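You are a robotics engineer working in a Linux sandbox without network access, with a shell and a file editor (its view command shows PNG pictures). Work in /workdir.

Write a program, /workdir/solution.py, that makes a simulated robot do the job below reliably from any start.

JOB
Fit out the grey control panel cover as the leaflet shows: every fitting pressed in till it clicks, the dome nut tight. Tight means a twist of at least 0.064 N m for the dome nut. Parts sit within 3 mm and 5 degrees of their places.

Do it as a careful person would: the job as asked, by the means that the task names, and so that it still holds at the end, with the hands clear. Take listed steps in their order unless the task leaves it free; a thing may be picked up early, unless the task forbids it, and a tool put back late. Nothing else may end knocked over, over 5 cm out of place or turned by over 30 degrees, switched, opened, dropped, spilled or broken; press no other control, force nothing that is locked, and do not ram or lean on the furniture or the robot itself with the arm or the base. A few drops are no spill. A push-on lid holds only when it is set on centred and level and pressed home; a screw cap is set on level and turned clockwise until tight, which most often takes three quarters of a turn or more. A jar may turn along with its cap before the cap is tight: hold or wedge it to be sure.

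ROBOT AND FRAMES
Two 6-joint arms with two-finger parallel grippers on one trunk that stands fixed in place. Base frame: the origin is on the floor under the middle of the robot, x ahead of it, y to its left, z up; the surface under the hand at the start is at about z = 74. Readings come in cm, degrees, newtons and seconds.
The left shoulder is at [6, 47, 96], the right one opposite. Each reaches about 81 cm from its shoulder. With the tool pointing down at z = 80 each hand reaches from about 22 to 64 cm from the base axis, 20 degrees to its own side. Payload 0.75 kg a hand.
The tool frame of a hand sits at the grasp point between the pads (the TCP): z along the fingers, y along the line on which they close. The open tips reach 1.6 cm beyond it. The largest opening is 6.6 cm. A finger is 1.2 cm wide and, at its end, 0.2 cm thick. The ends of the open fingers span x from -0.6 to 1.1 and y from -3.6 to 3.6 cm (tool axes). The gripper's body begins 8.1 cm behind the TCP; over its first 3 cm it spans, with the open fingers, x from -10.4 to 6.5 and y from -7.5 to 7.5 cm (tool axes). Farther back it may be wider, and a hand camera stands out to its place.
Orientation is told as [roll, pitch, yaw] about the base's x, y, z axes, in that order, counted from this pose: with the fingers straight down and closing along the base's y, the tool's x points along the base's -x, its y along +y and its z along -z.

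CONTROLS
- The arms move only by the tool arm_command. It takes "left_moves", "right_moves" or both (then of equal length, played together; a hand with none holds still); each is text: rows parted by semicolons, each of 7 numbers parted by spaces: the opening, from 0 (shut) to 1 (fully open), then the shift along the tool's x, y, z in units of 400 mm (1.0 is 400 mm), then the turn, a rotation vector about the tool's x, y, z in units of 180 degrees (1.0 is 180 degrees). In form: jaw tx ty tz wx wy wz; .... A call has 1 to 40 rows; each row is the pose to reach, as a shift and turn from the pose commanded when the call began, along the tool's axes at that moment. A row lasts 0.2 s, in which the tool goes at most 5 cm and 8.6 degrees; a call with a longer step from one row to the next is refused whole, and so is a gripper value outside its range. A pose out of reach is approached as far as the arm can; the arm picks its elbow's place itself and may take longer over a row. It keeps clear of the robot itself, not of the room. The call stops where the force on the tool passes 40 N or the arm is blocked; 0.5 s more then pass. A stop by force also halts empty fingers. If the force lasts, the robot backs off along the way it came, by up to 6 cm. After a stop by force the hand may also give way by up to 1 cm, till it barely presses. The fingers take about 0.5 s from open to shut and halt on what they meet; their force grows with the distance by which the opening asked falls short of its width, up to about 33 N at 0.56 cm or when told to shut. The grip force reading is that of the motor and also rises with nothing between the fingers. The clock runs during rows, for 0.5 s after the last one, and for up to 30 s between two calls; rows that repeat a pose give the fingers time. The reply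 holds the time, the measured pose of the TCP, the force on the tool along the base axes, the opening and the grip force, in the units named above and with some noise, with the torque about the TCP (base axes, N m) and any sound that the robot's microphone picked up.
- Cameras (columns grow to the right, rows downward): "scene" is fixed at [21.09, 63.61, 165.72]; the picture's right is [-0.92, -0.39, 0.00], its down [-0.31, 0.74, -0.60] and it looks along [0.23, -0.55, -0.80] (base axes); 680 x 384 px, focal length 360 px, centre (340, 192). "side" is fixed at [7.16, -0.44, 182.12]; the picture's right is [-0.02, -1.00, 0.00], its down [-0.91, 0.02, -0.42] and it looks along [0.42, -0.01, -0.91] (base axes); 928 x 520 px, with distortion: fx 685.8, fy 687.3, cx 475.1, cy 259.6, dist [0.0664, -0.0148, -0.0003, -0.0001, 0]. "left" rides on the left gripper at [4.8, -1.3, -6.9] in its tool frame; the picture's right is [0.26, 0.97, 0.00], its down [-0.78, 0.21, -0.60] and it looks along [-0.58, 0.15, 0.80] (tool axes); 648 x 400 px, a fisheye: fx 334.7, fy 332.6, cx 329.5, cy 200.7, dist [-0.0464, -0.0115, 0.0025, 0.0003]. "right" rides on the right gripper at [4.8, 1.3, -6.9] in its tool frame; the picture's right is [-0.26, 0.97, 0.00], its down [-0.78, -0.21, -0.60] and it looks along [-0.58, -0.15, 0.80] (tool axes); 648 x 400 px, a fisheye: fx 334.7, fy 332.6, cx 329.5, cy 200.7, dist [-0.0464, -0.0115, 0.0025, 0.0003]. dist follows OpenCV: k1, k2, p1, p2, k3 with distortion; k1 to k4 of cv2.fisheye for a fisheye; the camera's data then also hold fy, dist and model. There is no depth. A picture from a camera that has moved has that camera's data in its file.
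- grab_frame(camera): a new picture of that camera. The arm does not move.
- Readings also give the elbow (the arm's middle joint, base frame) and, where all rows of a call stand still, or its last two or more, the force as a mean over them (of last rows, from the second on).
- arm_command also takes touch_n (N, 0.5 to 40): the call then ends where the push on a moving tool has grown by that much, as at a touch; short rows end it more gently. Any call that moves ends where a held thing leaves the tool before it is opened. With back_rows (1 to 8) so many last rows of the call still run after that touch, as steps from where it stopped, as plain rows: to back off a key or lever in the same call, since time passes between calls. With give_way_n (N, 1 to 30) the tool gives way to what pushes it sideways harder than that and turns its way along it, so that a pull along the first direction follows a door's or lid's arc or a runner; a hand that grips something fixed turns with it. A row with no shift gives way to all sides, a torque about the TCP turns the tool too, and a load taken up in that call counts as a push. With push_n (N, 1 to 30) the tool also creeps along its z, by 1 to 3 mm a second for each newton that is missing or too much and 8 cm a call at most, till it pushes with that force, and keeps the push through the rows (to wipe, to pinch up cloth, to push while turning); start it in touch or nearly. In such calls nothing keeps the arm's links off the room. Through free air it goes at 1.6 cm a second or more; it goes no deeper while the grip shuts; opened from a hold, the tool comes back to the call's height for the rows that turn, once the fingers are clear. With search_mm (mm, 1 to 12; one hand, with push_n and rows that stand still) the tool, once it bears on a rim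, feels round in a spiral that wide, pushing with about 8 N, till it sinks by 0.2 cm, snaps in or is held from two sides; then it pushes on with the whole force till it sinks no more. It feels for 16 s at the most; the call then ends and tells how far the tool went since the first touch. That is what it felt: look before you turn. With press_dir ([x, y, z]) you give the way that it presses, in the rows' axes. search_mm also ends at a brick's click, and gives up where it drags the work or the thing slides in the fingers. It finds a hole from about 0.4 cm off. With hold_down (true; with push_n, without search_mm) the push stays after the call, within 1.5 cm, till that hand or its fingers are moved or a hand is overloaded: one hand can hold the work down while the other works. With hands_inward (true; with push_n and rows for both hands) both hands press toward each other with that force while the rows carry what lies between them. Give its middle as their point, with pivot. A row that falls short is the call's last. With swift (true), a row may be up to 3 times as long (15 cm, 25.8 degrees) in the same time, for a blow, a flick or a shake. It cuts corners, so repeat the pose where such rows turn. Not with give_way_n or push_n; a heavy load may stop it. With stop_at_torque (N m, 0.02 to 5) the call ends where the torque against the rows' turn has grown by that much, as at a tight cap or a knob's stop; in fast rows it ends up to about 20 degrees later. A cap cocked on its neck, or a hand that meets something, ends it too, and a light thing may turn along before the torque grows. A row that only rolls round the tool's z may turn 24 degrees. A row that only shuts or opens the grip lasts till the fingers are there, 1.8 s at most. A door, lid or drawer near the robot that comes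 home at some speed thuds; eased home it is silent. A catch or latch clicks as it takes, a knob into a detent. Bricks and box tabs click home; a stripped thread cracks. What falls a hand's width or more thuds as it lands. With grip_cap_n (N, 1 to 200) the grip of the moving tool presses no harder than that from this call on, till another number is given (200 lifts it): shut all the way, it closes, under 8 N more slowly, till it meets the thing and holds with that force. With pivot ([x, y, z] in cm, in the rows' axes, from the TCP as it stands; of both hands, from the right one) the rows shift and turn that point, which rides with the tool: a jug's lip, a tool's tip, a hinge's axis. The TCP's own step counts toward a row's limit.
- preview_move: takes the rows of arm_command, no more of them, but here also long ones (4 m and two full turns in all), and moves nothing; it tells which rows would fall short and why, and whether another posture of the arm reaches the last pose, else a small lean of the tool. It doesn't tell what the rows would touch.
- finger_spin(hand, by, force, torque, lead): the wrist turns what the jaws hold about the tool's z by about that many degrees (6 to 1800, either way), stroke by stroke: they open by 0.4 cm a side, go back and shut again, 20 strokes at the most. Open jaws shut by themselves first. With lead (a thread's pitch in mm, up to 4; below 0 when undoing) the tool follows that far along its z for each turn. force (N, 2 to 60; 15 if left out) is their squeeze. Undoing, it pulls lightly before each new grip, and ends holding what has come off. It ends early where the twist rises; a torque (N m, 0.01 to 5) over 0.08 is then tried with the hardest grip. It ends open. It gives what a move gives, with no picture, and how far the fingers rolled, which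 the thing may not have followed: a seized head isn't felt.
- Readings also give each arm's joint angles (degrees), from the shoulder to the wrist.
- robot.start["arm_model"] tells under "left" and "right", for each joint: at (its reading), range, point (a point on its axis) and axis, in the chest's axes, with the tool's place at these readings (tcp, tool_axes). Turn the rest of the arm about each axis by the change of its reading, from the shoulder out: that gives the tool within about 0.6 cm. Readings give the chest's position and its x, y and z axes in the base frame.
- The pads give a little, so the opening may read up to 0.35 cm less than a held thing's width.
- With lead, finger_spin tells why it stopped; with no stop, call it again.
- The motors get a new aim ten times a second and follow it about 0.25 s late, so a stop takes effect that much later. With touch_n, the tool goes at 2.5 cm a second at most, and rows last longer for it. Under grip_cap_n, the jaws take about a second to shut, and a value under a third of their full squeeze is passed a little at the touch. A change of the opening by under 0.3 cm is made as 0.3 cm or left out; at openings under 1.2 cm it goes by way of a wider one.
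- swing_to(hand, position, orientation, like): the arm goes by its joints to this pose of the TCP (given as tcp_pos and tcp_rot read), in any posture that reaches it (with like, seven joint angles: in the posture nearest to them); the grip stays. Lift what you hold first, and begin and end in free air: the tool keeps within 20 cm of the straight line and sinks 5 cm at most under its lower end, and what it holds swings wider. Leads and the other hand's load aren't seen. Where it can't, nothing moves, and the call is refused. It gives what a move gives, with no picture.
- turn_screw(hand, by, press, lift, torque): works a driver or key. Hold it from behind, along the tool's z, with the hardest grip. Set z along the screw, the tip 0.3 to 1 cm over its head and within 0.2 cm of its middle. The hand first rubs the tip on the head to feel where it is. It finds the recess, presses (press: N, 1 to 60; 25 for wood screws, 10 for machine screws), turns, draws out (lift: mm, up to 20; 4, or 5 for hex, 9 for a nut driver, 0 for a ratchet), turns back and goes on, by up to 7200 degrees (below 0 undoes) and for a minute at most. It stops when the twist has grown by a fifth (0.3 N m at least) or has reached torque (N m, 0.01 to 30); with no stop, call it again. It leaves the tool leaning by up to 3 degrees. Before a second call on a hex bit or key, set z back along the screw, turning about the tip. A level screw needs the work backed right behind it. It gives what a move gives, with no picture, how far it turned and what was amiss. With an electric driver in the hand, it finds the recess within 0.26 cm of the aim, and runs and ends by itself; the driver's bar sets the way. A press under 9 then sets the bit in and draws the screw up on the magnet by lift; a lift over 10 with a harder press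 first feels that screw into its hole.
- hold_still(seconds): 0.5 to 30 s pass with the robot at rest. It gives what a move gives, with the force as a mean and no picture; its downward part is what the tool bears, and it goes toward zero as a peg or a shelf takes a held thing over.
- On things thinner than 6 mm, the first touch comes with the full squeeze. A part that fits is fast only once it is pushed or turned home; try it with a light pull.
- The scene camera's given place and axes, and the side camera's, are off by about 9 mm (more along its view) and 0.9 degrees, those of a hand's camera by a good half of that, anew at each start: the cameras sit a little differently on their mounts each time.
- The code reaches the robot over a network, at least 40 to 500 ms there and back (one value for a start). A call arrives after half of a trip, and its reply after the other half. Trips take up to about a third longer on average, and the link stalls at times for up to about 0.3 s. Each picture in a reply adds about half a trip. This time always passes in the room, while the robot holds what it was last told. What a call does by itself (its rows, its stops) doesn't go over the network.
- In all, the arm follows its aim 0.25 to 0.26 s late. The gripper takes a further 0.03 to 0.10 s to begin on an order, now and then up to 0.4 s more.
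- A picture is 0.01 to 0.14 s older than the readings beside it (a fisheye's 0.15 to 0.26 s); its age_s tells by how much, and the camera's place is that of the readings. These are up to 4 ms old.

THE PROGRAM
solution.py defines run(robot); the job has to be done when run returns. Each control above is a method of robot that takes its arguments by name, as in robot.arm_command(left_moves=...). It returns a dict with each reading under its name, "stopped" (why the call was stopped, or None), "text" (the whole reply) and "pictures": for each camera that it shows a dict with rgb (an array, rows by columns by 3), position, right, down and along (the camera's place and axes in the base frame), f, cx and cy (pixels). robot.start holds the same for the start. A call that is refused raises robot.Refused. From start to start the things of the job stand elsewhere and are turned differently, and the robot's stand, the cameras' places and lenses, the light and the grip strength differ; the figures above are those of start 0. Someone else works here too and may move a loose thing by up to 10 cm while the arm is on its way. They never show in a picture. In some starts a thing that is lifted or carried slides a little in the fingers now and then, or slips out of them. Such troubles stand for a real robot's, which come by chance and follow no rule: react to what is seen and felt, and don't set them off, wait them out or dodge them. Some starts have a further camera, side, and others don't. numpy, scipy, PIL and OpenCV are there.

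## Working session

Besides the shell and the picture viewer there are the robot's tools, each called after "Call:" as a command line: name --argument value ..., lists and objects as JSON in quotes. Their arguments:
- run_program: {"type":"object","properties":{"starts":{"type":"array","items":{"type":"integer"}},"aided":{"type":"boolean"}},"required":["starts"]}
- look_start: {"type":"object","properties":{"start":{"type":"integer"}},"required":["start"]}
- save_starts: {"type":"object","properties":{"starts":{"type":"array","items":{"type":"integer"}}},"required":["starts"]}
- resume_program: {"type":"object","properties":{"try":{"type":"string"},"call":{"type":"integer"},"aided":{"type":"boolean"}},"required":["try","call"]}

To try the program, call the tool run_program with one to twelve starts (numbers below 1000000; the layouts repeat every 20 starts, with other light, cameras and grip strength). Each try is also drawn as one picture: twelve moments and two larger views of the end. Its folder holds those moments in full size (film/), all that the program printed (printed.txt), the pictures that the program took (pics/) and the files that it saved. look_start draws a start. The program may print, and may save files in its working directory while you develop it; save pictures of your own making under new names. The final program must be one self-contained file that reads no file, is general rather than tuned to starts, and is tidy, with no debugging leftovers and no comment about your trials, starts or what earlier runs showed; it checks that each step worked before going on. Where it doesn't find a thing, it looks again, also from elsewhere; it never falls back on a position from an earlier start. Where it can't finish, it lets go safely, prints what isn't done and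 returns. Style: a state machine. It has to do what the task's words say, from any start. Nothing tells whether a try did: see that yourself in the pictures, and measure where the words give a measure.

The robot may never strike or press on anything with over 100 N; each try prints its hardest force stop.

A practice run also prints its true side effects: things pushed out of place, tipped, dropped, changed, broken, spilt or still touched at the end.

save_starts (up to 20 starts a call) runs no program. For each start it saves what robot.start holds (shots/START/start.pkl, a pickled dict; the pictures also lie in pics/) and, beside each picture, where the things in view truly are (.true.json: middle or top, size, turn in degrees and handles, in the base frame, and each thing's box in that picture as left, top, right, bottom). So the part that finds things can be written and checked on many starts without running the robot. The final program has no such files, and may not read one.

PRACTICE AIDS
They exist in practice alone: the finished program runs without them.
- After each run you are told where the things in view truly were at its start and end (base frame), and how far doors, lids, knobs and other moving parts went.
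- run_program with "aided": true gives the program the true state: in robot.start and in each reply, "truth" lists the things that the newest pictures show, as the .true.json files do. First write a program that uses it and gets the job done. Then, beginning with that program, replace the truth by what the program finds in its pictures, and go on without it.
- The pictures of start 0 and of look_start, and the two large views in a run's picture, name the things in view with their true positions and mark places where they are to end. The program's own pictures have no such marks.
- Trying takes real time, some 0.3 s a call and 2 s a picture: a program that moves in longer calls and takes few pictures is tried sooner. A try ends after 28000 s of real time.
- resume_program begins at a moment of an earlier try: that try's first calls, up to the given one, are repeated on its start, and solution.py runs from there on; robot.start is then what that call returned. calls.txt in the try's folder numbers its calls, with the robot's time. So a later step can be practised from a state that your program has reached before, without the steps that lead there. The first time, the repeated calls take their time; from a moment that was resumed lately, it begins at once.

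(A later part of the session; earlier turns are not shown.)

```bash
cd /workdir && sed -n 1,470p final.py
```

```text
"""Fits out the control panel cover as its leaflet shows.

The hand cameras find the two parts boards, the cover and each fitting by laying
drawn outlines on their pictures. A state machine (Job) then takes the fittings in
the leaflet's order, feels each into its hole, presses it in until it clicks, and
screws the dome nut tight.
"""

import itertools
import math
from collections import namedtuple

import cv2
import numpy as np
from scipy.spatial.transform import Rotation


# ---------------------------------------------------------------- geometry
# Poses are 4 x 4 matrices; lengths are in cm and angles in degrees.

DOWN = np.diag([-1.0, 1.0, -1.0])           # tool axes at roll = pitch = yaw = 0


def turn(axis, angle):
    """Rotation matrix about the x (0), y (1) or z (2) axis."""
    c, s = math.cos(math.radians(angle)), math.sin(math.radians(angle))
    i, j = (axis + 1) % 3, (axis + 2) % 3
    m = np.eye(3)
    m[i, i], m[i, j], m[j, i], m[j, j] = c, -s, s, c
    return m


def frame(rotation=None, origin=(0.0, 0.0, 0.0)):
    m = np.eye(4)
    if rotation is not None:
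        m[:3, :3] = rotation
    m[:3, 3] = origin
    return m


def shift(x=0.0, y=0.0, z=0.0):
    return frame(None, (x, y, z))


def level(x, y, z, yaw=0.0):
    return frame(turn(2, yaw), (x, y, z))


def inverse(m):
    return frame(m[:3, :3].T, -m[:3, :3].T @ m[:3, 3])


def apply(m, points):
    return np.asarray(points, float) @ m[:3, :3].T + m[:3, 3]


def to_twist(m):
    """Shift and rotation vector of a pose, as six numbers."""
    return np.r_[m[:3, 3], Rotation.from_matrix(m[:3, :3]).as_rotvec(degrees=True)]


def from_twist(twist):
    return frame(Rotation.from_rotvec(twist[3:], degrees=True).as_matrix(), twist[:3])


def yaw_of(m):
    return math.degrees(math.atan2(m[1, 0] - m[0, 1], m[0, 0] + m[1, 1]))


def tilt_of(m):
    return math.degrees(math.acos(min(1.0, max(-1.0, m[2, 2]))))


def wrap(angle, period=360.0):
    return (angle + period / 2) % period - period / 2


def leaning(heading, lean, tip):
    """Tool pose with the fingers' ends at `tip`. The camera's side of the hand
    faces `heading`, and the fingers slant that way by `lean`."""
    axes = turn(2, heading) @ turn(1, -lean) @ DOWN @ turn(2, 180)
    return frame(axes, np.asarray(tip, float) - axes @ FINGERTIP)


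def between(a, b, fraction):
    """The pose that lies part of the way from a to b."""
    axes = a[:3, :3] @ from_twist(to_twist(inverse(a) @ b) * fraction)[:3, :3]
    return frame(axes, a[:3, 3] + (b[:3, 3] - a[:3, 3]) * fraction)


def crossing(lines):
    """The point nearest to lines that are each given by two points."""
    across = [np.eye(3) - np.outer(b - a, b - a) / ((b - a) @ (b - a)) for a, b in lines]
    return np.linalg.solve(sum(across), sum(m @ a for m, (a, _) in zip(across, lines)))


# The joints, from the shoulder out: waist, upper arm, elbow, forearm roll, wrist pitch, wrist roll.
UPPER_ARM, FOREARM, HAND = 30.594, 30.0, 19.974
SHOULDER = {"left": np.array([6.0, 47.0, 96.0]), "right": np.array([6.0, -47.0, 96.0])}
WRIST_TO_TOOL = np.array([[0.0, 0, 1], [0, 1, 0], [-1, 0, 0]])


def forward(side, q):
    upper = turn(2, q[0]) @ turn(1, q[1])
    fore = upper @ turn(1, q[2])
    hand = fore @ turn(0, q[3]) @ turn(1, q[4]) @ turn(0, q[5])
    return frame(hand @ WRIST_TO_TOOL,
                 SHOULDER[side] + UPPER_ARM * upper[:, 0] + FOREARM * fore[:, 0] + HAND * hand[:, 0])


def stretch(side, pose):
    """Distance from the shoulder to the wrist."""
    return np.linalg.norm(pose[:3, 3] - HAND * pose[:3, 2] - SHOULDER[side])


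def backward(side, pose):
    """Joint angles for a tool pose, with the elbow up and the wrist bent down."""
    wrist = pose[:3, 3] - HAND * pose[:3, 2] - SHOULDER[side]
    distance = np.linalg.norm(wrist)
    bend = math.acos(np.clip((distance ** 2 - UPPER_ARM ** 2 - FOREARM ** 2) / (2 * UPPER_ARM * FOREARM), -1, 0.995))
    rise = math.asin(wrist[2] / distance) + math.atan2(FOREARM * math.sin(bend), UPPER_ARM + FOREARM * math.cos(bend))
    arm = np.degrees([math.atan2(wrist[1], wrist[0]), -rise, bend])
    m = (turn(2, arm[0]) @ turn(1, arm[1] + arm[2])).T @ pose[:3, :3] @ WRIST_TO_TOOL.T
    return np.r_[arm, np.degrees([math.atan2(m[1, 0], -m[2, 0]), math.acos(np.clip(m[0, 0], -1, 1)),
                                  math.atan2(m[0, 1], m[0, 2])])]


def tip_jacobian(side, q):
    """Shift of the fingers' ends for a degree of each joint (3 x 6)."""
    tips = [apply(forward(side, q + step), FINGERTIP) for step in np.vstack([np.zeros(6), 0.01 * np.eye(6)])]
    return (np.array(tips[1:]) - tips[0]).T / 0.01


# ------------------------------------------------------------------ shapes
# A fitting's frame lies in the middle of the face that it rests on, with z up
# and x as on its board. Boards and cover have theirs on their top face.

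COLOURS = {
    "table": (124, 143, 116), "finger": (42, 38, 34), "cover": (215, 195, 175), "dark": (35, 22, 12),
    "board": (196, 150, 105), "board side": (99, 77, 56), "glass": (53, 71, 64), "green": (70, 143, 63),
    "black": (70, 61, 57), "black side": (38, 29, 23), "white": (283, 278, 264), "white side": (181, 154, 129),
    "steel": (185, 167, 147), "steel side": (142, 121, 100), "grey": (119, 112, 108), "grey side": (64, 56, 51),
    "orange": (265, 156, 67), "orange side": (137, 61, 11), "blue": (93, 124, 190), "blue side": (39, 43, 60),
    "teal": (69, 166, 159), "teal side": (48, 89, 78), "yellow": (269, 211, 43), "yellow side": (170, 120, 9),
    "red": (202, 53, 41), "amber": (195, 146, 34), "chrome side": (190, 165, 140), "cover side": (128, 116, 104),
}

Patch = namedtuple("Patch", "shapes colour trust", defaults=(1.0,))


def disc(z, radius, corners=28):
    angles = np.linspace(0, 2 * np.pi, corners, endpoint=False)
    radius *= 1.004 if corners > 8 else 1.0
    return np.column_stack([radius * np.cos(angles), radius * np.sin(angles), np.full(corners, float(z))])


def oblong(z, half_x, half_y, corner=0.0):
    points = []
    for quarter, (sx, sy) in enumerate(((1, 1), (-1, 1), (-1, -1), (1, -1))):
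        for a in np.linspace(0, np.pi / 2, 1 if corner == 0 else 3 if corner < 0.5 else 5) + quarter * np.pi / 2:
            points.append((sx * (half_x - corner) + corner * np.cos(a), sy * (half_y - corner) + corner * np.sin(a), z))
    return np.array(points, float)


def at_height(points, z):
    return points * (1, 1, 0) + (0, 0, z)


def block(top, base, colour, trust=1.0):
    return [Patch([np.vstack([top, at_height(top, base)])], colour + " side", 0.7 * trust), Patch([top], colour, trust)]


def pillow(half, base, top, bevel, colour):
    """A box (two half sizes) or a cylinder (one) with rounded edges."""
    rings = []
    for angle in np.radians([0, 45, 90]):
        inset, rise = bevel * (1 - math.cos(angle)), bevel * (1 - math.sin(angle))
        sizes = [size - inset for size in half]
        rings += [disc(z, *sizes) if len(half) == 1 else oblong(z, *sizes, bevel - inset + 1e-3)
                  for z in (top - rise, base + rise)]
    return [Patch([np.vstack(rings)], colour + " side"), Patch([rings[2]], colour, 0.4)]


def dome(radius, base, shoulder, top, colour):
    rings = [disc(shoulder + (top - shoulder) * math.sin(a), radius * math.cos(a)) for a in np.radians([0, 20, 40, 60, 78])]
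    return [Patch([np.vstack([disc(base, radius)] + rings)], colour)]


def bore(top, base, colour="dark"):
    return [Patch([top, at_height(top, base)], colour)]


def placed(patches, pose):
    return [p._replace(shapes=[apply(pose, s) for s in p.shapes]) for p in patches]


def lamp(colour):
    return block(disc(0.25, 1.05), 0, "chrome", 0.0)[:1] + dome(0.935, 0.26, 0.965, 1.645, colour)


LOOKS = {
    "rivet": pillow((0.8,), 0, 1.0, 0.11, "blue"),
    "grille": pillow((2.03, 2.835), 0, 1.0, 0.23, "white")
    + [Patch([oblong(1.03, 0.15, 2.19) + (0.597 * k, 0, 0)], "dark", 0.5) for k in range(-2, 3)],
    "grommet": block(disc(1.0, 1.35), 0, "black") + [Patch([disc(1.0, 0.595)], "dark", 0.5)],
    "red lamp": lamp("red"), "yellow lamp": lamp("amber"), "green lamp": lamp("green"),
    "key": pillow((1.21, 1.61), 0, 0.99, 0.19, "black") + pillow((0.77, 1.165), 0.88, 1.37, 0.19, "orange"),
    "gland": pillow((1.31, 1.31), 0, 1.0, 0.2, "grey") + block(disc(1.84, 0.8), 1.0, "grey", 0.5)
    + [Patch([disc(1.84, 0.365)], "dark", 0.5)],
    "collar": block(disc(0.9, 2.19), 0, "yellow") + [Patch([disc(0.9, 0.935)], "yellow side")]
    + bore(disc(0.9, 0.935), -0.8),
    "bezel": block(oblong(0.98, 2.785, 4.485), 0, "black") + bore(oblong(0.98, 1.625, 3.335), -1.05, "board side"),
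    "nut": [Patch([np.vstack([disc(0, 1.365, 6), disc(1.23, 1.365, 6)])], "steel side", 0.7)]
    + block(disc(1.81, 1.155), 1.23, "steel") + [Patch([disc(1.81, 0.39)], "board side")],
    "stop button": dome(1.575, 0.44, 1.5, 1.85, "red"),
    "window": pillow((2.135, 3.805), 0, 0.975, 0.22, "teal") + [Patch([oblong(1.0, 1.505, 3.21)], "glass")],
}

BOARDS = {side: placed(block(oblong(0, 12.18, 10.48, 0.8), -2, "board", 0.5), shift(-7.51, y))
          for side, y in (("left", 6.0), ("right", -6.0))}
COVER = oblong(0, 10.27, 17.3, 1.7)

# The fittings in the leaflet's order: step, kind, board, place on it, place in the cover.
KIT = (
    (2, "rivet", "left", (-17.3, -1.0), (7.8, 14.8)), (2, "rivet", "left", (-17.5, 4.0), (-7.8, 14.8)),
    (2, "rivet", "right", (-17.3, 1.0), (7.8, -14.8)), (2, "rivet", "right", (-17.3, -4.0), (-7.8, -14.8)),
    (3, "grille", "left", (0.0, 0.0), (5.3, 9.5)), (3, "grommet", "left", (-7.0, 11.0), (0.0, 13.5)),
    (3, "grille", "right", (0.0, 0.0), (5.3, -9.5)), (3, "grommet", "right", (-7.0, -4.5), (0.0, -13.5)),
    (4, "red lamp", "right", (-7.0, 1.5), (-0.6, 4.5)), (4, "green lamp", "left", (-7.0, 4.0), (-0.6, -4.5)),
    (4, "yellow lamp", "left", (-7.0, -1.5), (-0.6, 0.0)),
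    (5, "key", "left", (-12.3, -0.5), (-6.2, 2.6)), (5, "key", "right", (-12.3, 0.5), (-6.2, -2.6)),
    (6, "gland", "left", (-12.7, 6.0), (-5.2, 9.0)), (6, "bezel", "left", (0.0, 10.5), (5.3, 0.0)),
    (6, "collar", "right", (-8.0, -12.2), (-5.2, -9.0)),
    (7, "nut", "left", (-15.0, 12.2), (-5.2, 9.0)), (7, "stop button", "right", (-15.5, -11.5), (-5.2, -9.0)),
    (7, "window", "right", (0.0, -11.0), (5.3, 0.0)),
)
HOLES = {
    "rivet": disc(0, 0.405), "grille": oblong(0, 1.58, 2.43), "grommet": disc(0, 0.98), "red lamp": disc(0, 0.79),
    "yellow lamp": disc(0, 0.79), "green lamp": disc(0, 0.79), "key": oblong(0, 0.88, 1.28),
    "gland": oblong(0, 0.925, 0.925), "bezel": oblong(0, 2.19, 3.92), "collar": disc(0, 1.38),
    "stop button": disc(0, 0.935), "window": oblong(0, 1.625, 3.2),
}


def hole(kind):
    return [Patch([HOLES[kind]], "cover side", 0.8)] + bore(HOLES[kind], -0.39)


def peg(kind, length):
    """The part of a fitting that goes into its hole."""
    rim = HOLES[kind]
    inward = np.sign(rim) if len(rim) == 4 else rim / np.linalg.norm(rim[0])
    colour = "black side" if "lamp" in kind or kind == "stop button" else LOOKS[kind][0].colour
    return [Patch([np.vstack([at_height(rim - inset * inward, z) for inset, z in (
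        (0.055, 0.3), (0.055, 0.12 - length), (0.17, -length))])], colour)]


FINGERTIP = np.array([0.28, 0.0, 1.62])      # middle of the fingers' ends, in the tool's frame


def fingers(opening):
    """Both fingers in the tool's frame: a wedge, its round knuckle and its root."""
    wedge = [(x, y, 1.62) for x in (0.78, -0.22) for y in (0.0, 0.17)]
    wedge += [(1.93, 0.62, -4.09), (1.82, 2.47, -3.65), (-3.31, 0.85, -6.93), (-3.31, 2.8, -6.93),
              (1.24, 0.8, -6.13), (1.24, 2.8, -6.13)]
    knuckle = [(1.62 + 1.08 * math.cos(a), y, -5.02 + 1.08 * math.sin(a))
               for a in np.radians([-60, -30, 0, 20, 40, 60, 80, 180]) for y in (0.75, 2.53)]
    root = [(x, y, z) for x, z in ((1.85, -6.1), (-2.1, -5.9), (-2.3, -9.0), (1.85, -8.0)) for y in (0.9, 3.5)]
    return [Patch([(np.array(points) + (0, opening / 2, 0)) * (1, side, 1)], "finger", trust)
            for side in (1, -1) for points, trust in ((wedge, 1.0), (knuckle, 0.3), (root, 0.0))]


def hand_points(opening):
    """Points on the fingers, the camera and the gripper's body that must not run into anything."""
    wedge = np.linspace([(0.78, 0.17, 1.62), (-0.22, 0.17, 1.62)], [(2.7, 2.5, -4.5), (-2.5, 2.5, -4.5)], 7)
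    wedge = wedge.reshape(-1, 3) + (0, opening / 2, 0)
    body = [(x, y, -7.6) for x in (-10.6, -5, 0, 6.7) for y in (-7.5, -4, 0, 4, 7.5)]
    return np.vstack([wedge, wedge * (1, -1, 1), body, [(6.3, y, -5.9) for y in (-3, 0, 3)]])


# ------------------------------------------------------------------ vision
# A body is a list of convex patches with a pose in the camera's frame. Its
# outlines are drawn, the matching colour steps are sought across them in the
# picture, and the pose is bent until both agree.

HIDDEN = -1                                  # label of pixels that tell nothing


class Picture:
    def __init__(self, data):
        self.data = data
        self.rgb = data["rgb"].astype(np.float32)
        self.height, self.width = self.rgb.shape[:2]
        axes = np.column_stack([data["right"], data["down"], data["along"]])
        self.pose = frame(Rotation.from_matrix(axes).as_matrix(), data["position"])
        self.fisheye = data.get("model") == "fisheye"
        self.focal = np.array([data["f"], data.get("fy", data["f"])])
        self.centre = np.array([data["cx"], data["cy"]]) - 0.5
        self.gain = np.ones(3)               # colour cast and exposure
        self._blurred = {}

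    def blurred(self, sigma):
        if sigma not in self._blurred:
            self._blurred[sigma] = cv2.GaussianBlur(self.rgb, (0, 0), sigma)
        return self._blurred[sigma]

    def project(self, points):
        """Pixels of points given in the camera's frame."""
        xy, z = points[..., :2], points[..., 2]
        k = self.data.get("dist")
        if self.fisheye:
            r = np.maximum(np.hypot(xy[..., 0], xy[..., 1]), 1e-9)
            a = np.minimum(np.arctan2(r, z), 1.9)
            a2 = a * a
            xy = xy * (a * (1 + a2 * (k[0] + a2 * (k[1] + a2 * (k[2] + a2 * k[3])))) / r)[..., None]
        else:
            xy = xy / np.maximum(z, 1.0)[..., None]
            if k is not None:
                r2 = np.minimum((xy * xy).sum(-1), 1.5)
                xy = xy * (1 + r2 * (k[0] + r2 * (k[1] + r2 * k[4])))[..., None]
        return self.centre + self.focal * xy

    def hidden(self, masks):
        """The pixels under the masks: polygons, each with a margin (px)."""
        covered = np.zeros((self.height, self.width), np.uint8)
        for polygon, margin in masks:
            polygon = np.round(polygon * 8).astype(np.int32)
            cv2.fillPoly(covered, [polygon], 1, shift=3)
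            cv2.polylines(covered, [polygon], True, 1, 2 * margin + 1, shift=3)
        return covered > 0

    def inside(self, pixels, margin=3):
        ok = ((pixels >= margin) & (pixels <= (self.width - 1 - margin, self.height - 1 - margin))).all(-1)
        if self.fisheye:
            ok &= np.linalg.norm(pixels - self.centre, axis=-1) < 0.98 * self.focal[0]
        return ok


def sample(image, pixels):
    pixels = pixels.astype(np.float32)
    return cv2.remap(image, pixels[..., 0], pixels[..., 1], cv2.INTER_LINEAR,
                     borderMode=cv2.BORDER_REPLICATE)


def outline(points, eye, spacing):
    """Points along the outline of a convex patch as seen from the eye, with
    the two corners and the fraction that each is interpolated from."""
    rays = points - eye
    flat = rays[:, :2] / np.maximum(np.abs(rays[:, 2:]), 0.05)
    first = cv2.convexHull(flat.astype(np.float32), returnPoints=False)[:, 0]
    second = np.roll(first, -1)
    unit = rays / np.linalg.norm(rays, axis=1)[:, None]
    count = np.ceil(np.linalg.norm(unit[second] - unit[first], axis=1) / spacing).astype(int).clip(1)
    side = np.repeat(np.arange(len(first)), count)
    fraction = (np.arange(len(side)) - (np.cumsum(count) - count)[side]) / count[side]
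    return first[side], second[side], fraction


class Drawing:
    """The bodies as the camera should see them: a label for each pixel and
    points along each visible edge. Later bodies cover earlier ones."""

    def __init__(self, picture, bodies, masks=(), alone=False, spacing=5.0):
        """Edges of bodies drawn `alone` are told by their own colour only, whatever lies behind."""
        self.picture, self.labels = picture, np.zeros((picture.height, picture.width), np.int16)
        self.alone = alone
        self.patches, self.owners = [Patch(None, "table")], [-1]
        rims = []
        for index, (patches, pose) in enumerate(bodies):
            eye = inverse(pose)[:3, 3]
            for patch in patches:
                label, fills = len(self.patches), []
                self.patches.append(patch)
                self.owners.append(index)
                for number, points in enumerate(patch.shapes):
                    i, j, f = outline(points, eye, spacing / picture.focal[0])
                    rim = points[i] + (points[j] - points[i]) * f[:, None]
                    pixels = picture.project(apply(pose, rim))
                    fills.append(np.round(pixels * 8).astype(np.int32))
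                    twin = rim + (patch.shapes[-1 - number] - points)[0]       # a bore's other end
                    beyond = picture.project(apply(pose, twin)) - pixels if len(patch.shapes) > 1 else 0 * pixels
                    trust = np.full(len(i), patch.trust * 0.4 ** number)
                    rims.append((np.full(len(i), label), rim, pixels, beyond, trust))
                self._fill(fills, label)
        self.labels[picture.hidden(masks)] = HIDDEN
        self._find_edges(rims)

    def _fill(self, polygons, label):
        """Paints where all the polygons overlap: a bore shows its depth only
        where both of its ends line up."""
        if len(polygons) == 1:
            cv2.fillPoly(self.labels, polygons, label, shift=3)
            return
        count = np.zeros(self.labels.shape, np.uint8)
        for polygon in polygons:
            count += cv2.fillPoly(np.zeros_like(count), [polygon], 1, shift=3)
        self.labels[count == len(polygons)] = label

    def label_at(self, pixels):
        at = np.round(pixels).astype(int)
        return self.labels[at[:, 1].clip(0, self.picture.height - 1), at[:, 0].clip(0, self.picture.width - 1)]

    def _find_edges(self, rims):
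        label, _, start, beyond, trust = (np.concatenate([r[k] for r in rims]) for k in range(5))
        along = np.concatenate([np.roll(r[2], -1, 0) - r[2] for r in rims])
        middle = np.concatenate([(r[1] + np.roll(r[1], -1, 0)) / 2 for r in rims])
        centre = np.concatenate([np.broadcast_to(r[2].mean(0), r[2].shape) for r in rims])
        pixels = start + along / 2
        length = np.linalg.norm(along, axis=1)
        normal = along[:, ::-1] * (1, -1) / np.maximum(length, 1e-6)[:, None]
        normal *= np.sign(((pixels - centre) * normal).sum(1))[:, None]
        inner, outer = self.label_at(pixels - 1.7 * normal), self.label_at(pixels + 1.7 * normal)
        self.colours = np.array([COLOURS[p.colour] for p in self.patches], np.float32)
        step = self.colours[label] - self.colours[outer]
        trust = trust * np.minimum(length / 5.0, 1.0) * ((beyond * normal).sum(1) >= 0)
        hues = np.array([p.colour.split()[0] for p in self.patches])
        distinct = (hues[label] != hues[outer]) if self.alone else np.linalg.norm(step, axis=1) > 28
        keep = ((inner == label) & (outer != label) & (outer != HIDDEN) & (outer < label) & (trust > 0)
                & (self.label_at(pixels + 4 * normal) != HIDDEN)
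                & distinct & self.picture.inside(pixels))
        self.points, self.pixels, self.normal = middle[keep], pixels[keep], normal[keep]
        self.label, self.step, self.trust = label[keep], step[keep], trust[keep]
        self.owner = np.array(self.owners)[self.label]

    def learn_colours(self):
        """Takes each patch's colour from the picture, shade included."""
        for label in np.unique(self.label):
            seen = self.picture.rgb[self.labels == label]
            if len(seen) > 30:
                self.colours[label] = np.median(seen, axis=0) / self.picture.gain

    def hue_match(self):
        """How well the picture has the hues of the patches, lit or shaded (up to 1)."""
        total = weight = 0.0
        for label, patch in enumerate(self.patches[1:], 1):
            seen = tint(self.picture.rgb[self.labels == label] / self.picture.gain)[:, None, :3]
            names = [name for name in COLOURS if name.split()[0] == patch.colour.split()[0]]
            apart = ((seen - tint(np.array([COLOURS[name] for name in names]))[:, :3]) ** 2).sum(2).min(1)
            total += np.exp(-apart / 3.0).sum() / math.sqrt(len(seen) + 10)
            weight += len(seen) / math.sqrt(len(seen) + 10)
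        return total / max(weight, 1.0)

    def contrast(self, inner, outer, index):
        """How much the colours met just inside and outside of edge points look like those edges."""
        if self.alone:
            own = self.colours[self.label[index]][:, None]
            near, far = (np.linalg.norm(rgb - own, axis=2) for rgb in (inner, outer))
            scale = 0.5 * np.linalg.norm(own, axis=2) + 25
            return np.linalg.norm(inner - outer, axis=2) / scale / (1 + (near / (0.7 * far + 0.3 * scale)) ** 4)
        size = np.linalg.norm(self.step[index], axis=1)[:, None]
        slope = np.einsum("nkc,nc->nk", inner - outer, self.step[index] / size)
        agree = slope / (np.linalg.norm(inner - outer, axis=2) + 3.0)
        return np.clip(slope / size, 0, None) * np.clip(agree, 0, 1) ** 2

    def seek(self, reach):
        """How far outward of each edge point the picture shows the expected
        colour step (px), and how clearly (0 to 1)."""
        offsets = np.arange(-reach - 2, reach + 2.01, 0.5)
        if not len(self.pixels):
            return np.zeros(0), np.zeros(0)
        line = self.pixels[:, None] + offsets[None, :, None] * self.normal[:, None]
        values = sample(self.picture.blurred(0.6), line) / self.picture.gain
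        score = self.contrast(values[:, :-4], values[:, 4:], slice(None))
        offsets = offsets[2:-2]
        peak = (score[:, 1:-1] >= score[:, :-2]) & (score[:, 1:-1] > score[:, 2:])
        merit = np.minimum(score[:, 1:-1], 0.5) * peak * (1 - 0.5 * (offsets[1:-1] / (reach + 1)) ** 2)
        best = merit.argmax(1) + 1
        rows = np.arange(len(best))
        a, b, c = score[rows, best - 1], score[rows, best], score[rows, best + 1]
        found = offsets[best] + 0.25 * np.clip((a - c) / np.minimum(a - 2 * b + c, -1e-6), -1, 1)
```

```bash
cd /workdir && sed -n 471,960p final.py
```

```text
        inner, outer = values[rows, best].sum(1), values[rows, best + 4].sum(1)
        found -= 0.5 * (inner - outer) / (inner + outer + 20)        # blur makes bright faces look larger
        clarity = np.clip((b - 0.06) / 0.2, 0, 1) * (merit[rows, best - 1] > 0)
        return found, clarity

    def search(self, pivot, spread):
        """The twist about the pivot that lays the chosen edges best on the
        picture. Each small group of edge points scores every shift nearby;
        twists drawn at random, ever nearer the best, collect those scores."""
        index = np.flatnonzero(self.chosen)
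        index = index[::1 + len(index) // 450]
        cell = np.floor(self.pixels[index] / 70).astype(int) @ (1, 100)
        _, group = np.unique(cell, return_inverse=True)
        member = (group == np.arange(group.max() + 1)[:, None]).astype(np.float32)
        middles = member @ self.seen[index] / member.sum(1)[:, None]
        across = [pixel_jacobian(self.picture, middles, np.array(d, float), pivot) for d in ((1, 0), (0, 1))]
        size_px = np.median(np.linalg.norm(np.hstack(across) * np.tile(spread, 2), axis=1))
        pitch = 2 if size_px < 12 else 3 if size_px < 30 else 4
        half = int(np.clip(2.2 * size_px / pitch, 5, 22))
        image = self.picture.blurred(0.5 * pitch) / self.picture.gain.astype(np.float32)
        grid = np.arange(-half, half + 1) * pitch
        at = self.pixels[index, None] + np.stack(np.meshgrid(grid, grid), -1).reshape(-1, 2)
        span = 0.8 * pitch * self.normal[index, None]
        score = self.contrast(sample(image, at - span), sample(image, at + span), index)
        score = np.minimum(score / 0.42, 1) * self.picture.inside(at, 0)
        maps = ((member * self.trust[index]) @ score).reshape(-1, len(grid), len(grid)).astype(np.float32)
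        rng = np.random.default_rng(0)
        best, rows = np.zeros((1, 6)), np.arange(len(maps))
        for blur, scatter, count in ((1.6, 1.0, 30000), (1.0, 0.35, 15000), (0.6, 0.15, 6000), (0.3, 0.06, 3000)):
            soft = np.pad([cv2.GaussianBlur(m, (0, 0), blur) for m in maps], ((0, 0), (1, 1), (1, 1)))
            twists = np.vstack([best, best[rng.integers(len(best), size=count)]
                                + rng.normal(size=(count, 6)) * scatter * np.asarray(spread)])
            u, v = ((twists @ j.T / pitch + half + 1.5).astype(int).clip(0, 2 * half + 2) for j in across)
            total = soft[rows, v, u].sum(1) * (1 - 0.008 * ((twists / spread) ** 2).sum(1))
            best = twists[np.argsort(-total)[:40]]
        return best[0]

    def measure_gain(self):
        """Sets the picture's colour gain from its large, plain faces."""
        labels = self.labels[::6, ::6]
        plain = np.array([p.colour in ("cover", "board") for p in self.patches] + [False])[labels]
        if plain.sum() > 40:
            ratio = self.picture.rgb[::6, ::6][plain] / self.colours[labels[plain]]
            self.picture.gain = np.clip(np.median(ratio, axis=0), 0.4, 1.6)


def pixel_jacobian(picture, points, normal, pivot):
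    """How far each point moves along its normal (px) for a small twist about
    the pivot frame; the points and the pivot are in the camera's frame."""
    base = picture.project(points)
    slope = np.stack([((picture.project(points + 1e-3 * axis) - base) * normal).sum(1) * 1e3
                      for axis in pivot[:3, :3].T], 1)
    local = apply(inverse(pivot), points)
    return np.hstack([slope, np.cross(local, slope) * math.pi / 180])


def fit(picture, bodies, moving, pivot, spread, masks=(), reaches=(10, 5, 3, 2), coarse=False, alone=False, focus=None):
    """Moves the bodies numbered in `moving` as one until they match the picture.

    `spread` is how far they are thought to be off, as a twist about `pivot`; edges near
    the point `focus` count most. Returns the motion (camera frame), the covariance of that
    twist and the final drawing, whose `score` is the share of their edges that was confirmed.
    """
    motion, weight = np.eye(4), np.diag(1 / np.asarray(spread, float) ** 2)
    information = weight

    def draw():
        moved = [(p, motion @ pose if i in moving else pose) for i, (p, pose) in enumerate(bodies)]
        result = Drawing(picture, moved, masks, alone)
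        if alone:
            result.learn_colours()
        result.chosen = np.isin(result.owner, moving)
        poses = np.array([pose for _, pose in moved])[result.owner]
        result.seen = np.einsum("nij,nj->ni", poses[:, :3, :3], result.points) + poses[:, :3, 3]
        return result

    def solve(jacobian, offset, trust, scale):
        prior = to_twist(inverse(pivot) @ motion @ pivot)
        twist = np.zeros(6)
        for soften in (4.0, 2.0, 1.0, 1.0):
            w = trust / (1 + ((offset - jacobian @ twist) / (scale * soften)) ** 2) ** 2
            normal_matrix = (jacobian.T * w) @ jacobian / 4.0 + weight
            twist = np.linalg.solve(normal_matrix, (jacobian.T * w) @ offset / 4.0 - weight @ prior)
        return pivot @ from_twist(prior + twist) @ inverse(pivot), normal_matrix

    drawing = draw()
    drawing.measure_gain()
    if coarse and drawing.chosen.sum() > 8:
        motion = pivot @ from_twist(drawing.search(pivot, spread)) @ inverse(pivot)
        drawing = draw()
        drawing.measure_gain()
    for reach in reaches:
        use = drawing.chosen
        if use.sum() > 5:
            offset, clarity = drawing.seek(reach)
            if focus is not None:
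                clarity *= 0.25 + 3.0 / (1 + (np.linalg.norm(drawing.seen - focus, axis=1) / 3.0) ** 3)
            jacobian = pixel_jacobian(picture, drawing.seen[use], drawing.normal[use], pivot)
            motion, information = solve(jacobian, offset[use], (drawing.trust * clarity)[use], 0.7 + 0.25 * reach)
            drawing = draw()
    drawing.offset, drawing.clarity = drawing.seek(3)
    drawing.matched = (np.abs(drawing.offset) < 1.6) & (drawing.clarity > 0.3)
    trust = drawing.trust * drawing.chosen
    drawing.score = (trust * drawing.matched).sum() / (trust.sum() + 1.0)
    return motion, np.linalg.inv(information), drawing


def silhouettes(picture, patches, pose, margin):
    """Masks that hide a body, given in the camera's frame, from a fit."""
    masks = []
    for patch in patches:
        points = apply(pose, patch.shapes[0])
        i, j, f = outline(points, np.zeros(3), 0.03)
        masks.append((picture.project(points[i] + (points[j] - points[i]) * f[:, None]), margin))
    return masks


def tint(rgb):
    """Hue and brightness, scaled so that a step of 1 is a clear difference."""
    rgb = np.maximum(rgb, 0) + 6.0
    total = rgb.sum(-1, keepdims=True)
    return np.concatenate([rgb / total / 0.05, np.log(total) / 0.45], -1).astype(np.float32)


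def slants(image, faint):
    """The direction of the edges in an image, as cosine and sine of twice their angle; zero where it is plain."""
    down, across = np.gradient(image, axis=(0, 1))
    strength = (down ** 2 + across ** 2).sum(-1) + 3 * faint ** 2
    return [(down ** 2 - across ** 2).sum(-1) / strength, (2 * down * across).sum(-1) / strength]


class TopView:
    """A picture laid on a level plane: rows run along x and columns along y."""

    def __init__(self, picture, camera, height, masks, pitch, x, y):
        self.corner, self.pitch = np.array([x[0], y[0]], float), pitch
        xs, ys = np.meshgrid(np.arange(*x, pitch), np.arange(*y, pitch), indexing="ij")
        points = apply(inverse(camera), np.stack([xs, ys, np.full_like(xs, height)], -1))
        pixels = picture.project(points)
        hidden = picture.hidden(masks).astype(np.float32)
        self.valid = picture.inside(pixels) & (points[..., 2] > 1) & (sample(hidden, pixels) == 0)
        self.rgb = sample(picture.blurred(1.0), pixels) / picture.gain
        green = self.valid & (self.rgb[..., 1] > 1.04 * self.rgb[..., [0, 2]].max(-1))
        if green.sum() > 50 and (picture.gain == 1).all():       # the table stands in for a known colour
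            self.rgb /= np.median(self.rgb[green], axis=0) / COLOURS["table"]

    def find(self, patches, yaws, radius=26.0, edges=0.0):
        """Yields the places (x, y, yaw) where a body matches, the best first, and how well (up to 1).
        Its `edges` count for the given share, its colours for the rest."""
        half = int(radius / self.pitch)
        names = sorted({p.colour for p in patches if "side" not in p.colour})
        seen = tint(self.rgb)
        evidence = [np.exp(-0.5 * ((seen - tint(np.array(COLOURS[n]))) ** 2).sum(-1) / 1.7) - 0.3 for n in names]
        size = [cv2.getOptimalDFTSize(n + 2 * half) for n in self.valid.shape]
        spectra = [np.fft.rfft2(e * self.valid, size) for e in evidence + slants(np.log(self.rgb + 15), 0.04)]
        scores = []
        for yaw in yaws:
            labels = np.full((2 * half + 1,) * 2, -1, np.int16)
            for patch in patches:
                flat = half - apply(level(0, 0, 0, yaw), patch.shapes[0])[:, 1::-1] / self.pitch
                hull = cv2.convexHull(np.round(flat * 8).astype(np.int32))
                cv2.fillPoly(labels, [hull], names.index(patch.colour) if patch.colour in names else -1, shift=3)
            areas = [labels == i for i in range(len(names))]
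            weights = np.array([1 / math.sqrt(a.sum() + 20) for a in areas])
            weights *= (1 - edges) / (0.7 * weights @ np.sum(areas, (1, 2)))
            rims = slants(cv2.GaussianBlur(np.float32(np.dstack(areas + areas)), (0, 0), 0.7), 0.2)
            kernels = [a * w for a, w in zip(areas, weights)] + [r * edges / np.hypot(*rims).sum() for r in rims]
            total = sum(s * np.fft.rfft2(k, size) for s, k in zip(spectra, kernels))
            scores.append(np.fft.irfft2(total, size)[half:half + self.valid.shape[0], half:half + self.valid.shape[1]])
        best = np.max(scores, axis=0)
        while best.max() > 0.001:
            row, column = np.unravel_index(best.argmax(), best.shape)
            yaw = yaws[np.argmax([s[row, column] for s in scores])]
            yield (*(self.corner + self.pitch * np.array([row, column])), yaw, best[row, column])
            cv2.circle(best, (int(column), int(row)), half // 2, 0.0, -1)


# -------------------------------------------------------------------- arms

FULL_OPENING = 6.59
CRUISE = 85.5                                # height of the fingertips on their way
SAG = np.array([0.0, -0.35, -0.15, 0.0, 0.0, 0.0])       # how far a motor's aim leads its joint at rest
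PLAY = np.array([0.1, 0.85, 0.5, 0.15, 0.25, 0.15])      # and by how much more while it moves
STIFFNESS = np.array([43.0, 265.0, 227.0, 10.4, 37.0, 10.4])     # of the joints, N m per radian


class Survey:
    """A Kalman filter over the zero errors of the joints and over the places
    (x, y, z, yaw) of the two boards and the cover."""

    ZEROS = {"left": slice(0, 6), "right": slice(6, 12)}
    PLACES = {"left": slice(12, 16), "right": slice(16, 20), "cover": slice(20, 24)}
    NOISE = np.array([0.1, 0.1, 0.1, 0.3, 0.3, 0.3])

    def __init__(self):
        self.state = np.zeros(24)
        self.covariance = np.diag(np.r_[np.tile([1.5, 1.2, 1.5, 3.0, 3.0, 2.0], 2), np.ones(12)] ** 2)

    def zero(self, side):
        return self.state[self.ZEROS[side]]

    def place(self, name):
        return level(*self.state[self.PLACES[name]])

    def locate(self, name, place, spread):
        """Forgets where a thing was and starts again from a rough place."""
        slot = self.PLACES[name]
        self.state[slot] = place
        self.covariance[slot, :] = self.covariance[:, slot] = 0.0
        self.covariance[slot, slot] = np.diag(np.square(spread))

    def _mismatch(self, state, arm, name, seen):
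        """The twist about the fingertips from where a thing should be to where it was seen."""
        hand = forward(arm.side, arm.joints + state[self.ZEROS[arm.side]])
        pivot = shift(*apply(hand, FINGERTIP))
        return to_twist(inverse(pivot) @ hand @ seen @ inverse(level(*state[self.PLACES[name]])) @ pivot)

    def _slope(self, state, arm, name, seen):
        base, slope = self._mismatch(state, arm, name, seen), np.zeros((6, 24))
        for i in np.r_[self.ZEROS[arm.side], self.PLACES[name]]:
            slope[:, i] = (self._mismatch(state + 1e-4 * np.eye(24)[i], arm, name, seen) - base) / 1e-4
        return base, slope

    def spread(self, arm, name):
        """How far a thing may be seen off its place, as a twist about the fingertips."""
        _, slope = self._slope(self.state, arm, name, inverse(arm.pose) @ self.place(name))
        return np.sqrt(np.diag(slope @ self.covariance @ slope.T) + self.NOISE ** 2)

    def loosen(self, name, distance):
        """Allows for a thing having been nudged."""
        slot = self.PLACES[name]
        self.covariance[slot, slot] += np.diag(np.square([distance, distance, 0.0, 3 * distance]))

    def surprise(self, arm, name, seen, covariance):
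        """How many standard deviations lie between a sighting and what was expected."""
        mismatch, slope = self._slope(self.state, arm, name, seen)
        total = slope @ self.covariance @ slope.T + covariance + np.diag(self.NOISE ** 2)
        return math.sqrt(mismatch @ np.linalg.solve(total, mismatch))

    def update(self, arm, name, seen, covariance):
        state = self.state
        for _ in range(3):
            mismatch, slope = self._slope(state, arm, name, seen)
            total = slope @ self.covariance @ slope.T + covariance + np.diag(self.NOISE ** 2)
            gain = self.covariance @ slope.T @ np.linalg.inv(total)
            state = self.state - gain @ (mismatch + slope @ (self.state - state))
        self.state, self.covariance = state, self.covariance - gain @ total @ gain.T


class Arm:
    """One arm. Goals are true poses: the joints' zero errors and their
    friction are allowed for on the way to the motors."""

    def __init__(self, robot, side, survey):
        self.robot, self.side, self.survey = robot, side, survey
        self.read(robot.start)
        self.aim, self.slack = self.joints + SAG, np.zeros(6)
        self.jaw = min(self.opening, FULL_OPENING)
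        self.mount = None                    # the tool's pose in its camera's frame
        self.sounds = []                     # fittings snapping in and popping out

    def read(self, reply):
        axes = Rotation.from_euler("xyz", reply[self.side + "_tcp_rot"], degrees=True).as_matrix() @ DOWN
        self.reading = frame(axes, reply[self.side + "_tcp_pos"])
        self.joints = backward(self.side, self.reading)
        self.opening = reply[self.side + "_gripper_width"]
        self.force = np.array(reply.get(self.side + "_mean force", reply[self.side + "_ft_force"]))
        self.twist = reply[self.side + "_wrist_torque"][2]

    @property
    def pose(self):
        return forward(self.side, self.joints + self.survey.zero(self.side))

    @property
    def tip(self):
        return apply(self.pose, FINGERTIP)

    def joints_for(self, pose):
        return backward(self.side, pose) - self.survey.zero(self.side)

    def send(self, aims, **options):
        """Plays the motors' aims as rows, with more rows where a step is too long."""
        path = [(self.aim, forward(self.side, self.aim))]
        for aim in aims:
            start = path[-1][0]
            step = to_twist(inverse(path[-1][1]) @ forward(self.side, aim))
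            most = 22.0 if np.array_equal(aim[:5], start[:5]) else 7.8
            angle = max(np.linalg.norm(step[3:]), np.abs(aim - start).max())
            count = 1 + int(max(np.linalg.norm(step[:3]) / 4.5, angle / most))
            path += [(q, forward(self.side, q)) for q in np.linspace(start, aim, count + 1)[1:]]
        for first in range(0, len(path) - 1, 40):
            base, rows = inverse(path[first][1]), []
            for self.aim, pose in path[first + 1:first + 41]:
                twist = to_twist(base @ pose) / (40, 40, 40, 180, 180, 180)
                rows.append(" ".join(f"{value:.6f}" for value in (self.jaw / FULL_OPENING, *twist)))
            reply = self.robot.arm_command(**{self.side + "_moves": ";".join(rows)}, **options)
            self.read(reply)
            self.sounds += [sound for sound in ("snap", "pop") if sound in reply["text"].partition("heard")[2]]
            if reply["stopped"] or "out of reach" in reply["text"]:      # the rest of the rows did not run
                self.aim = self.joints + SAG + PLAY * self.slack
                break
        return reply

    def follow(self, path, push=0.0):
        """Moves through a list of joint readings, leading each joint by its friction,
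        and then pushes straight down with a force (N)."""
        previous, aims = self.joints, []
        for q in path:
            self.slack = np.clip(self.slack + (q - previous) / (0.03 + 0.1 * PLAY), -1, 1)
            aims.append(q + SAG + PLAY * self.slack)
            previous = q
        if push:
            aims += [aims[-1] + self.yielding((0, 0, -force)) for force in np.linspace(0, push, 4)[1:]]
        return self.send(aims + aims[-1:])

    def glide(self, path):
        """Follows a path that ends in free air, and learns from where the joints come to rest."""
        before = self.joints
        reply = self.follow(path)
        lead = self.aim - self.joints - SAG
        stuck = np.abs(self.joints - before) < 0.1
        self.slack = np.where(stuck, np.clip(lead / PLAY, -1, 1), self.slack)
        far = np.abs(self.joints - before).max() > 8
        self.aim = self.aim - (0.8 if far else 0.4) * (lead - PLAY * self.slack)
        return reply

    def line(self, start, goal, step):
        distance = np.linalg.norm(to_twist(inverse(start) @ goal) * (1, 1, 1, 0.4, 0.4, 0.4))
        distance = max(distance, 0.35 * np.abs(backward(self.side, goal) - backward(self.side, start))[:3].max())
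        return [self.joints_for(between(start, goal, f)) for f in np.linspace(0, 1, 2 + int(distance / step))[1:]]

    def move(self, goal, step=1.0):
        """Goes straight to a pose in free air."""
        return self.glide(self.line(self.pose, goal, step))

    def reach(self, goal, step=0.2):
        """Goes straight and slowly to a pose, expecting to touch something."""
        return self.follow(self.line(self.pose, goal, step))

    def lean(self, force):
        """Bears straight down with a force (N) on what the hand touches, and pushes no other way."""
        self.slack = np.zeros(6)
        return self.send([self.joints + SAG + self.yielding((0, 0, -force))] * 2)

    def settle(self, goal, sideways, upward, tries=4):
        """Goes straight to a pose, and again until the fingertips are that near it."""
        for _ in range(tries):
            self.move(goal)
            miss = self.tip - apply(goal, FINGERTIP)
            if np.hypot(*miss[:2]) < sideways and abs(miss[2]) < upward:
                return True
        return False

    def travel(self, goal, height=CRUISE, path=()):
        """Rises, swings over by the joints and comes down on the goal from above."""
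        start = forward(self.side, path[-1] + self.survey.zero(self.side)) if len(path) else self.pose
        low, high = (apply(p, FINGERTIP)[2] for p in (start, goal))
        up, over = shift(z=max(height - low, 0.0)) @ start, shift(z=max(height - high, 1.0)) @ goal
        a, b = backward(self.side, up), backward(self.side, over)
        count = 3 + int(max(np.linalg.norm(up[:3, 3] - over[:3, 3]) / 3.2, np.abs(b - a).max() / 6.0))
        swing = [forward(self.side, a + (b - a) * (f - 0.1 * math.sin(2 * math.pi * f)))
                 for f in np.linspace(0, 1, count + 1)[1:]]
        swing = [self.joints_for(shift(z=max(height - apply(p, FINGERTIP)[2], 0.0)) @ p) for p in swing]
        down = self.line(over, goal, 1.5)
        return self.glide(list(path) + self.line(start, up, 2.0) + swing + down + down[-1:])

    def grip(self, opening, rows=2, **options):
        self.jaw = min(opening, FULL_OPENING)
        return self.send([self.aim] * rows, **options)

    def yielding(self, force):
        """How far the joints give, in degrees, when the fingertips push with a force (N)."""
        lever = tip_jacobian(self.side, self.joints) * 0.573
        return np.degrees(lever.T @ force / STIFFNESS)


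# ---------------------------------------------------------------- fittings

# Half sizes where the fingers take a fitting (one for a round one), its height, the length of its peg,
# and how far from its middle two fingertips can press on it.
Size = namedtuple("Size", "half height peg rim")
SIZES = {
    "rivet": Size((0.8,), 1.0, 1.3, 0.1), "grommet": Size((1.35,), 1.0, 0.9, 0.95),
    "collar": Size((2.2,), 0.9, 0.8, 1.55), "red lamp": Size((0.95,), 1.6, 1.2, 0.35),
    "yellow lamp": Size((0.95,), 1.6, 1.2, 0.35), "green lamp": Size((0.95,), 1.6, 1.2, 0.35),
    "stop button": Size((1.6,), 1.8, 1.3, 0.5), "key": Size((1.2, 1.6), 1.3, 1.35, 0.3),
    "gland": Size((1.3, 1.3), 1.9, 1.2, 0.55), "grille": Size((2.0, 2.8), 1.0, 1.0, 0.9),
    "bezel": Size((2.8, 4.5), 1.0, 1.0, 2.2), "window": Size((2.1, 3.75), 0.7, 1.35, 0.9),
    "nut": Size((1.25, 1.25), 1.8, 0.0, 0.0),
}
STANDS_ON = {"nut": "gland", "stop button": "collar", "window": "bezel"}
SEAT_HEIGHT = {"nut": 1.45, "stop button": 0.9, "window": 1.0}       # the nut's is at the start of its thread
TABLE, BOARD_TOP, COVER_TOP = 74.0, 76.2, 79.25
RELAY = (33.0, 3.0)                          # a free spot on the table that both hands reach
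RIGHTING = (31.0, 3.0)                       # one where a hand can also lean far over
NUT_PERIOD = 45                              # the fingers sit square on the nut every so many degrees


class Fitting:
    def __init__(self, step, kind, board, pocket, hole):
        self.step, self.kind, self.size, self.looks = step, kind, SIZES[kind], LOOKS[kind]
        self.home = board, shift(*pocket)
        self.carrier, self.pose = self.home                  # what it is on, and where on that
        self.seat = shift(*hole, SEAT_HEIGHT.get(kind, 0.0))
        self.whole = (peg(kind, self.size.peg) if self.size.peg else []) + self.looks
        self.corners = np.vstack([patch.shapes[0] for patch in self.whole])
        self.core = np.array([0, 0, 0.6 * self.size.height])     # the middle of its head
        self.entry = self.size.peg or 0.4                    # how far above its seat it meets its counterpart
        self.round, self.small = len(self.size.half) == 1, max(self.size.half) < 2
        self.play = 0.01 if self.round else 4.0              # doubt about its turn when it is loose
        self.done = self.strayed = False
        self.setbacks = self.pushes = 0
        self.sightings = []                                  # where it was taken to be each time it had strayed

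    def resting(self, rotation):
        """Its pose on a floor at height zero when it is turned so."""
        return frame(rotation, (0, 0, -(self.corners @ rotation[2]).min()))

    def rests(self):
        """The ways in which it comes to rest: upright and, if it is small, on its side or on its head."""
        sides = {"key": [turn(1, 74), turn(1, 70) @ turn(2, 90)]}.get(self.kind, [turn(1, 92)])
        others = sides + [turn(1, 180)] if self.small else []
        return [self.resting(rotation) for rotation in [np.eye(3)] + others]

    def attitudes(self, yaw):
        """Rotations that cover the ways in which it may have landed. A large one stays near level and near a yaw."""
        spins = {"key": range(0, 180, 30), "gland": range(0, 90, 30)}.get(self.kind, [yaw])
        for tilt in range(0, 181, 30) if self.small else (0, 15, 30):
            count = max(6, round(12 * math.sin(math.radians(tilt)))) if tilt % 180 else 1
            for way, spin in itertools.product(np.arange(count) * 360 / count, spins):
                yield turn(2, way) @ turn(1, tilt) @ turn(2, spin - way)


def upright(pose):
    return tilt_of(pose) < 50


def lying(pose):
    return 50 <= tilt_of(pose) < 130


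# The hand's heading and lean in the fitting's frame, where its tips are, how wide the thing is there, a cost.
Grasp = namedtuple("Grasp", "heading lean tip width cost")
SQUARE = ((0, 1), (90, 0), (180, 1), (270, 0))           # headings square to a fitting, and the axis that they span


def grasps(part):
    """The ways to take an upright fitting. A round one may be turned at will."""
    half = part.size.half
    for lean in range(-35, 41, 5):
        height = 0.2 + 0.5 * abs(math.sin(math.radians(lean))) + (0.35 if part.kind == "stop button" else 0.0)
        if part.kind == "collar":
            for heading in range(0, 360, 10):
                yield Grasp(heading, lean, (0, 0, height), 2 * half[0], 0.0)
        elif part.round:
            yield Grasp(0, lean, (0, 0, height), 2 * half[0], 0.0)
        elif part.kind == "nut":
            for heading in np.arange(NUT_PERIOD / 2, 360, NUT_PERIOD) if lean == 0 else ():
                yield Grasp(heading, 0, turn(2, heading) @ (FINGERTIP[0], 0, 0.3), 2 * half[1], 0.0)
        elif part.kind == "bezel":
            for (heading, ahead), end in itertools.product(((0, 1), (180, -1)), (1, -1)):
                yield Grasp(heading, lean, (ahead * lean / 75, end * 3.835, height), 1.29, 0.0)
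        elif part.kind == "window":
            for heading, along in itertools.product((90, 270), (0, 1.3, -1.3, 2.4, -2.4)):
                yield Grasp(heading, lean, (0, along, height), 2 * half[0], along ** 2 / 3)
        else:
            for heading, across in SQUARE:
                yield Grasp(heading, lean, (0, 0, height), 2 * half[across], 0.3 * half[across])


def side_grasps(part):
    """The ways to take a fitting that has fallen over."""
    half, middle = (part.size.half * 2)[:2], np.array([0, 0, 1.0 if part.kind in STANDS_ON else 0.55])
    for (heading, across), lean in itertools.product(SQUARE, range(48, 313, 4)):
        for depth, cost in ((0.25, 0.0), (0.0, 4.0)):
            tip = middle - depth * (turn(2, heading) @ turn(1, -lean))[:, 2]
            yield Grasp(heading, lean, tip, 2 * half[across], cost)


def hand_on(pose, grasp):
    return pose @ leaning(grasp.heading, grasp.lean, grasp.tip)


def strain(side, pose):
    """How awkward a tool pose is for an arm; infinite beyond its reach."""
    q, reach = backward(side, pose), stretch(side, pose)
    from_trunk = min(pose[0, 3] - back * pose[0, 2] for back in (12.0, HAND))
    if reach > 59.6 or from_trunk < 24.5 or q[4] < 12 or abs(q[5]) > 163 or abs(q[3]) > 110:
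        return math.inf
    outward, lever, _ = turn(2, -q[0]) @ pose[:3, 2] * HAND
```

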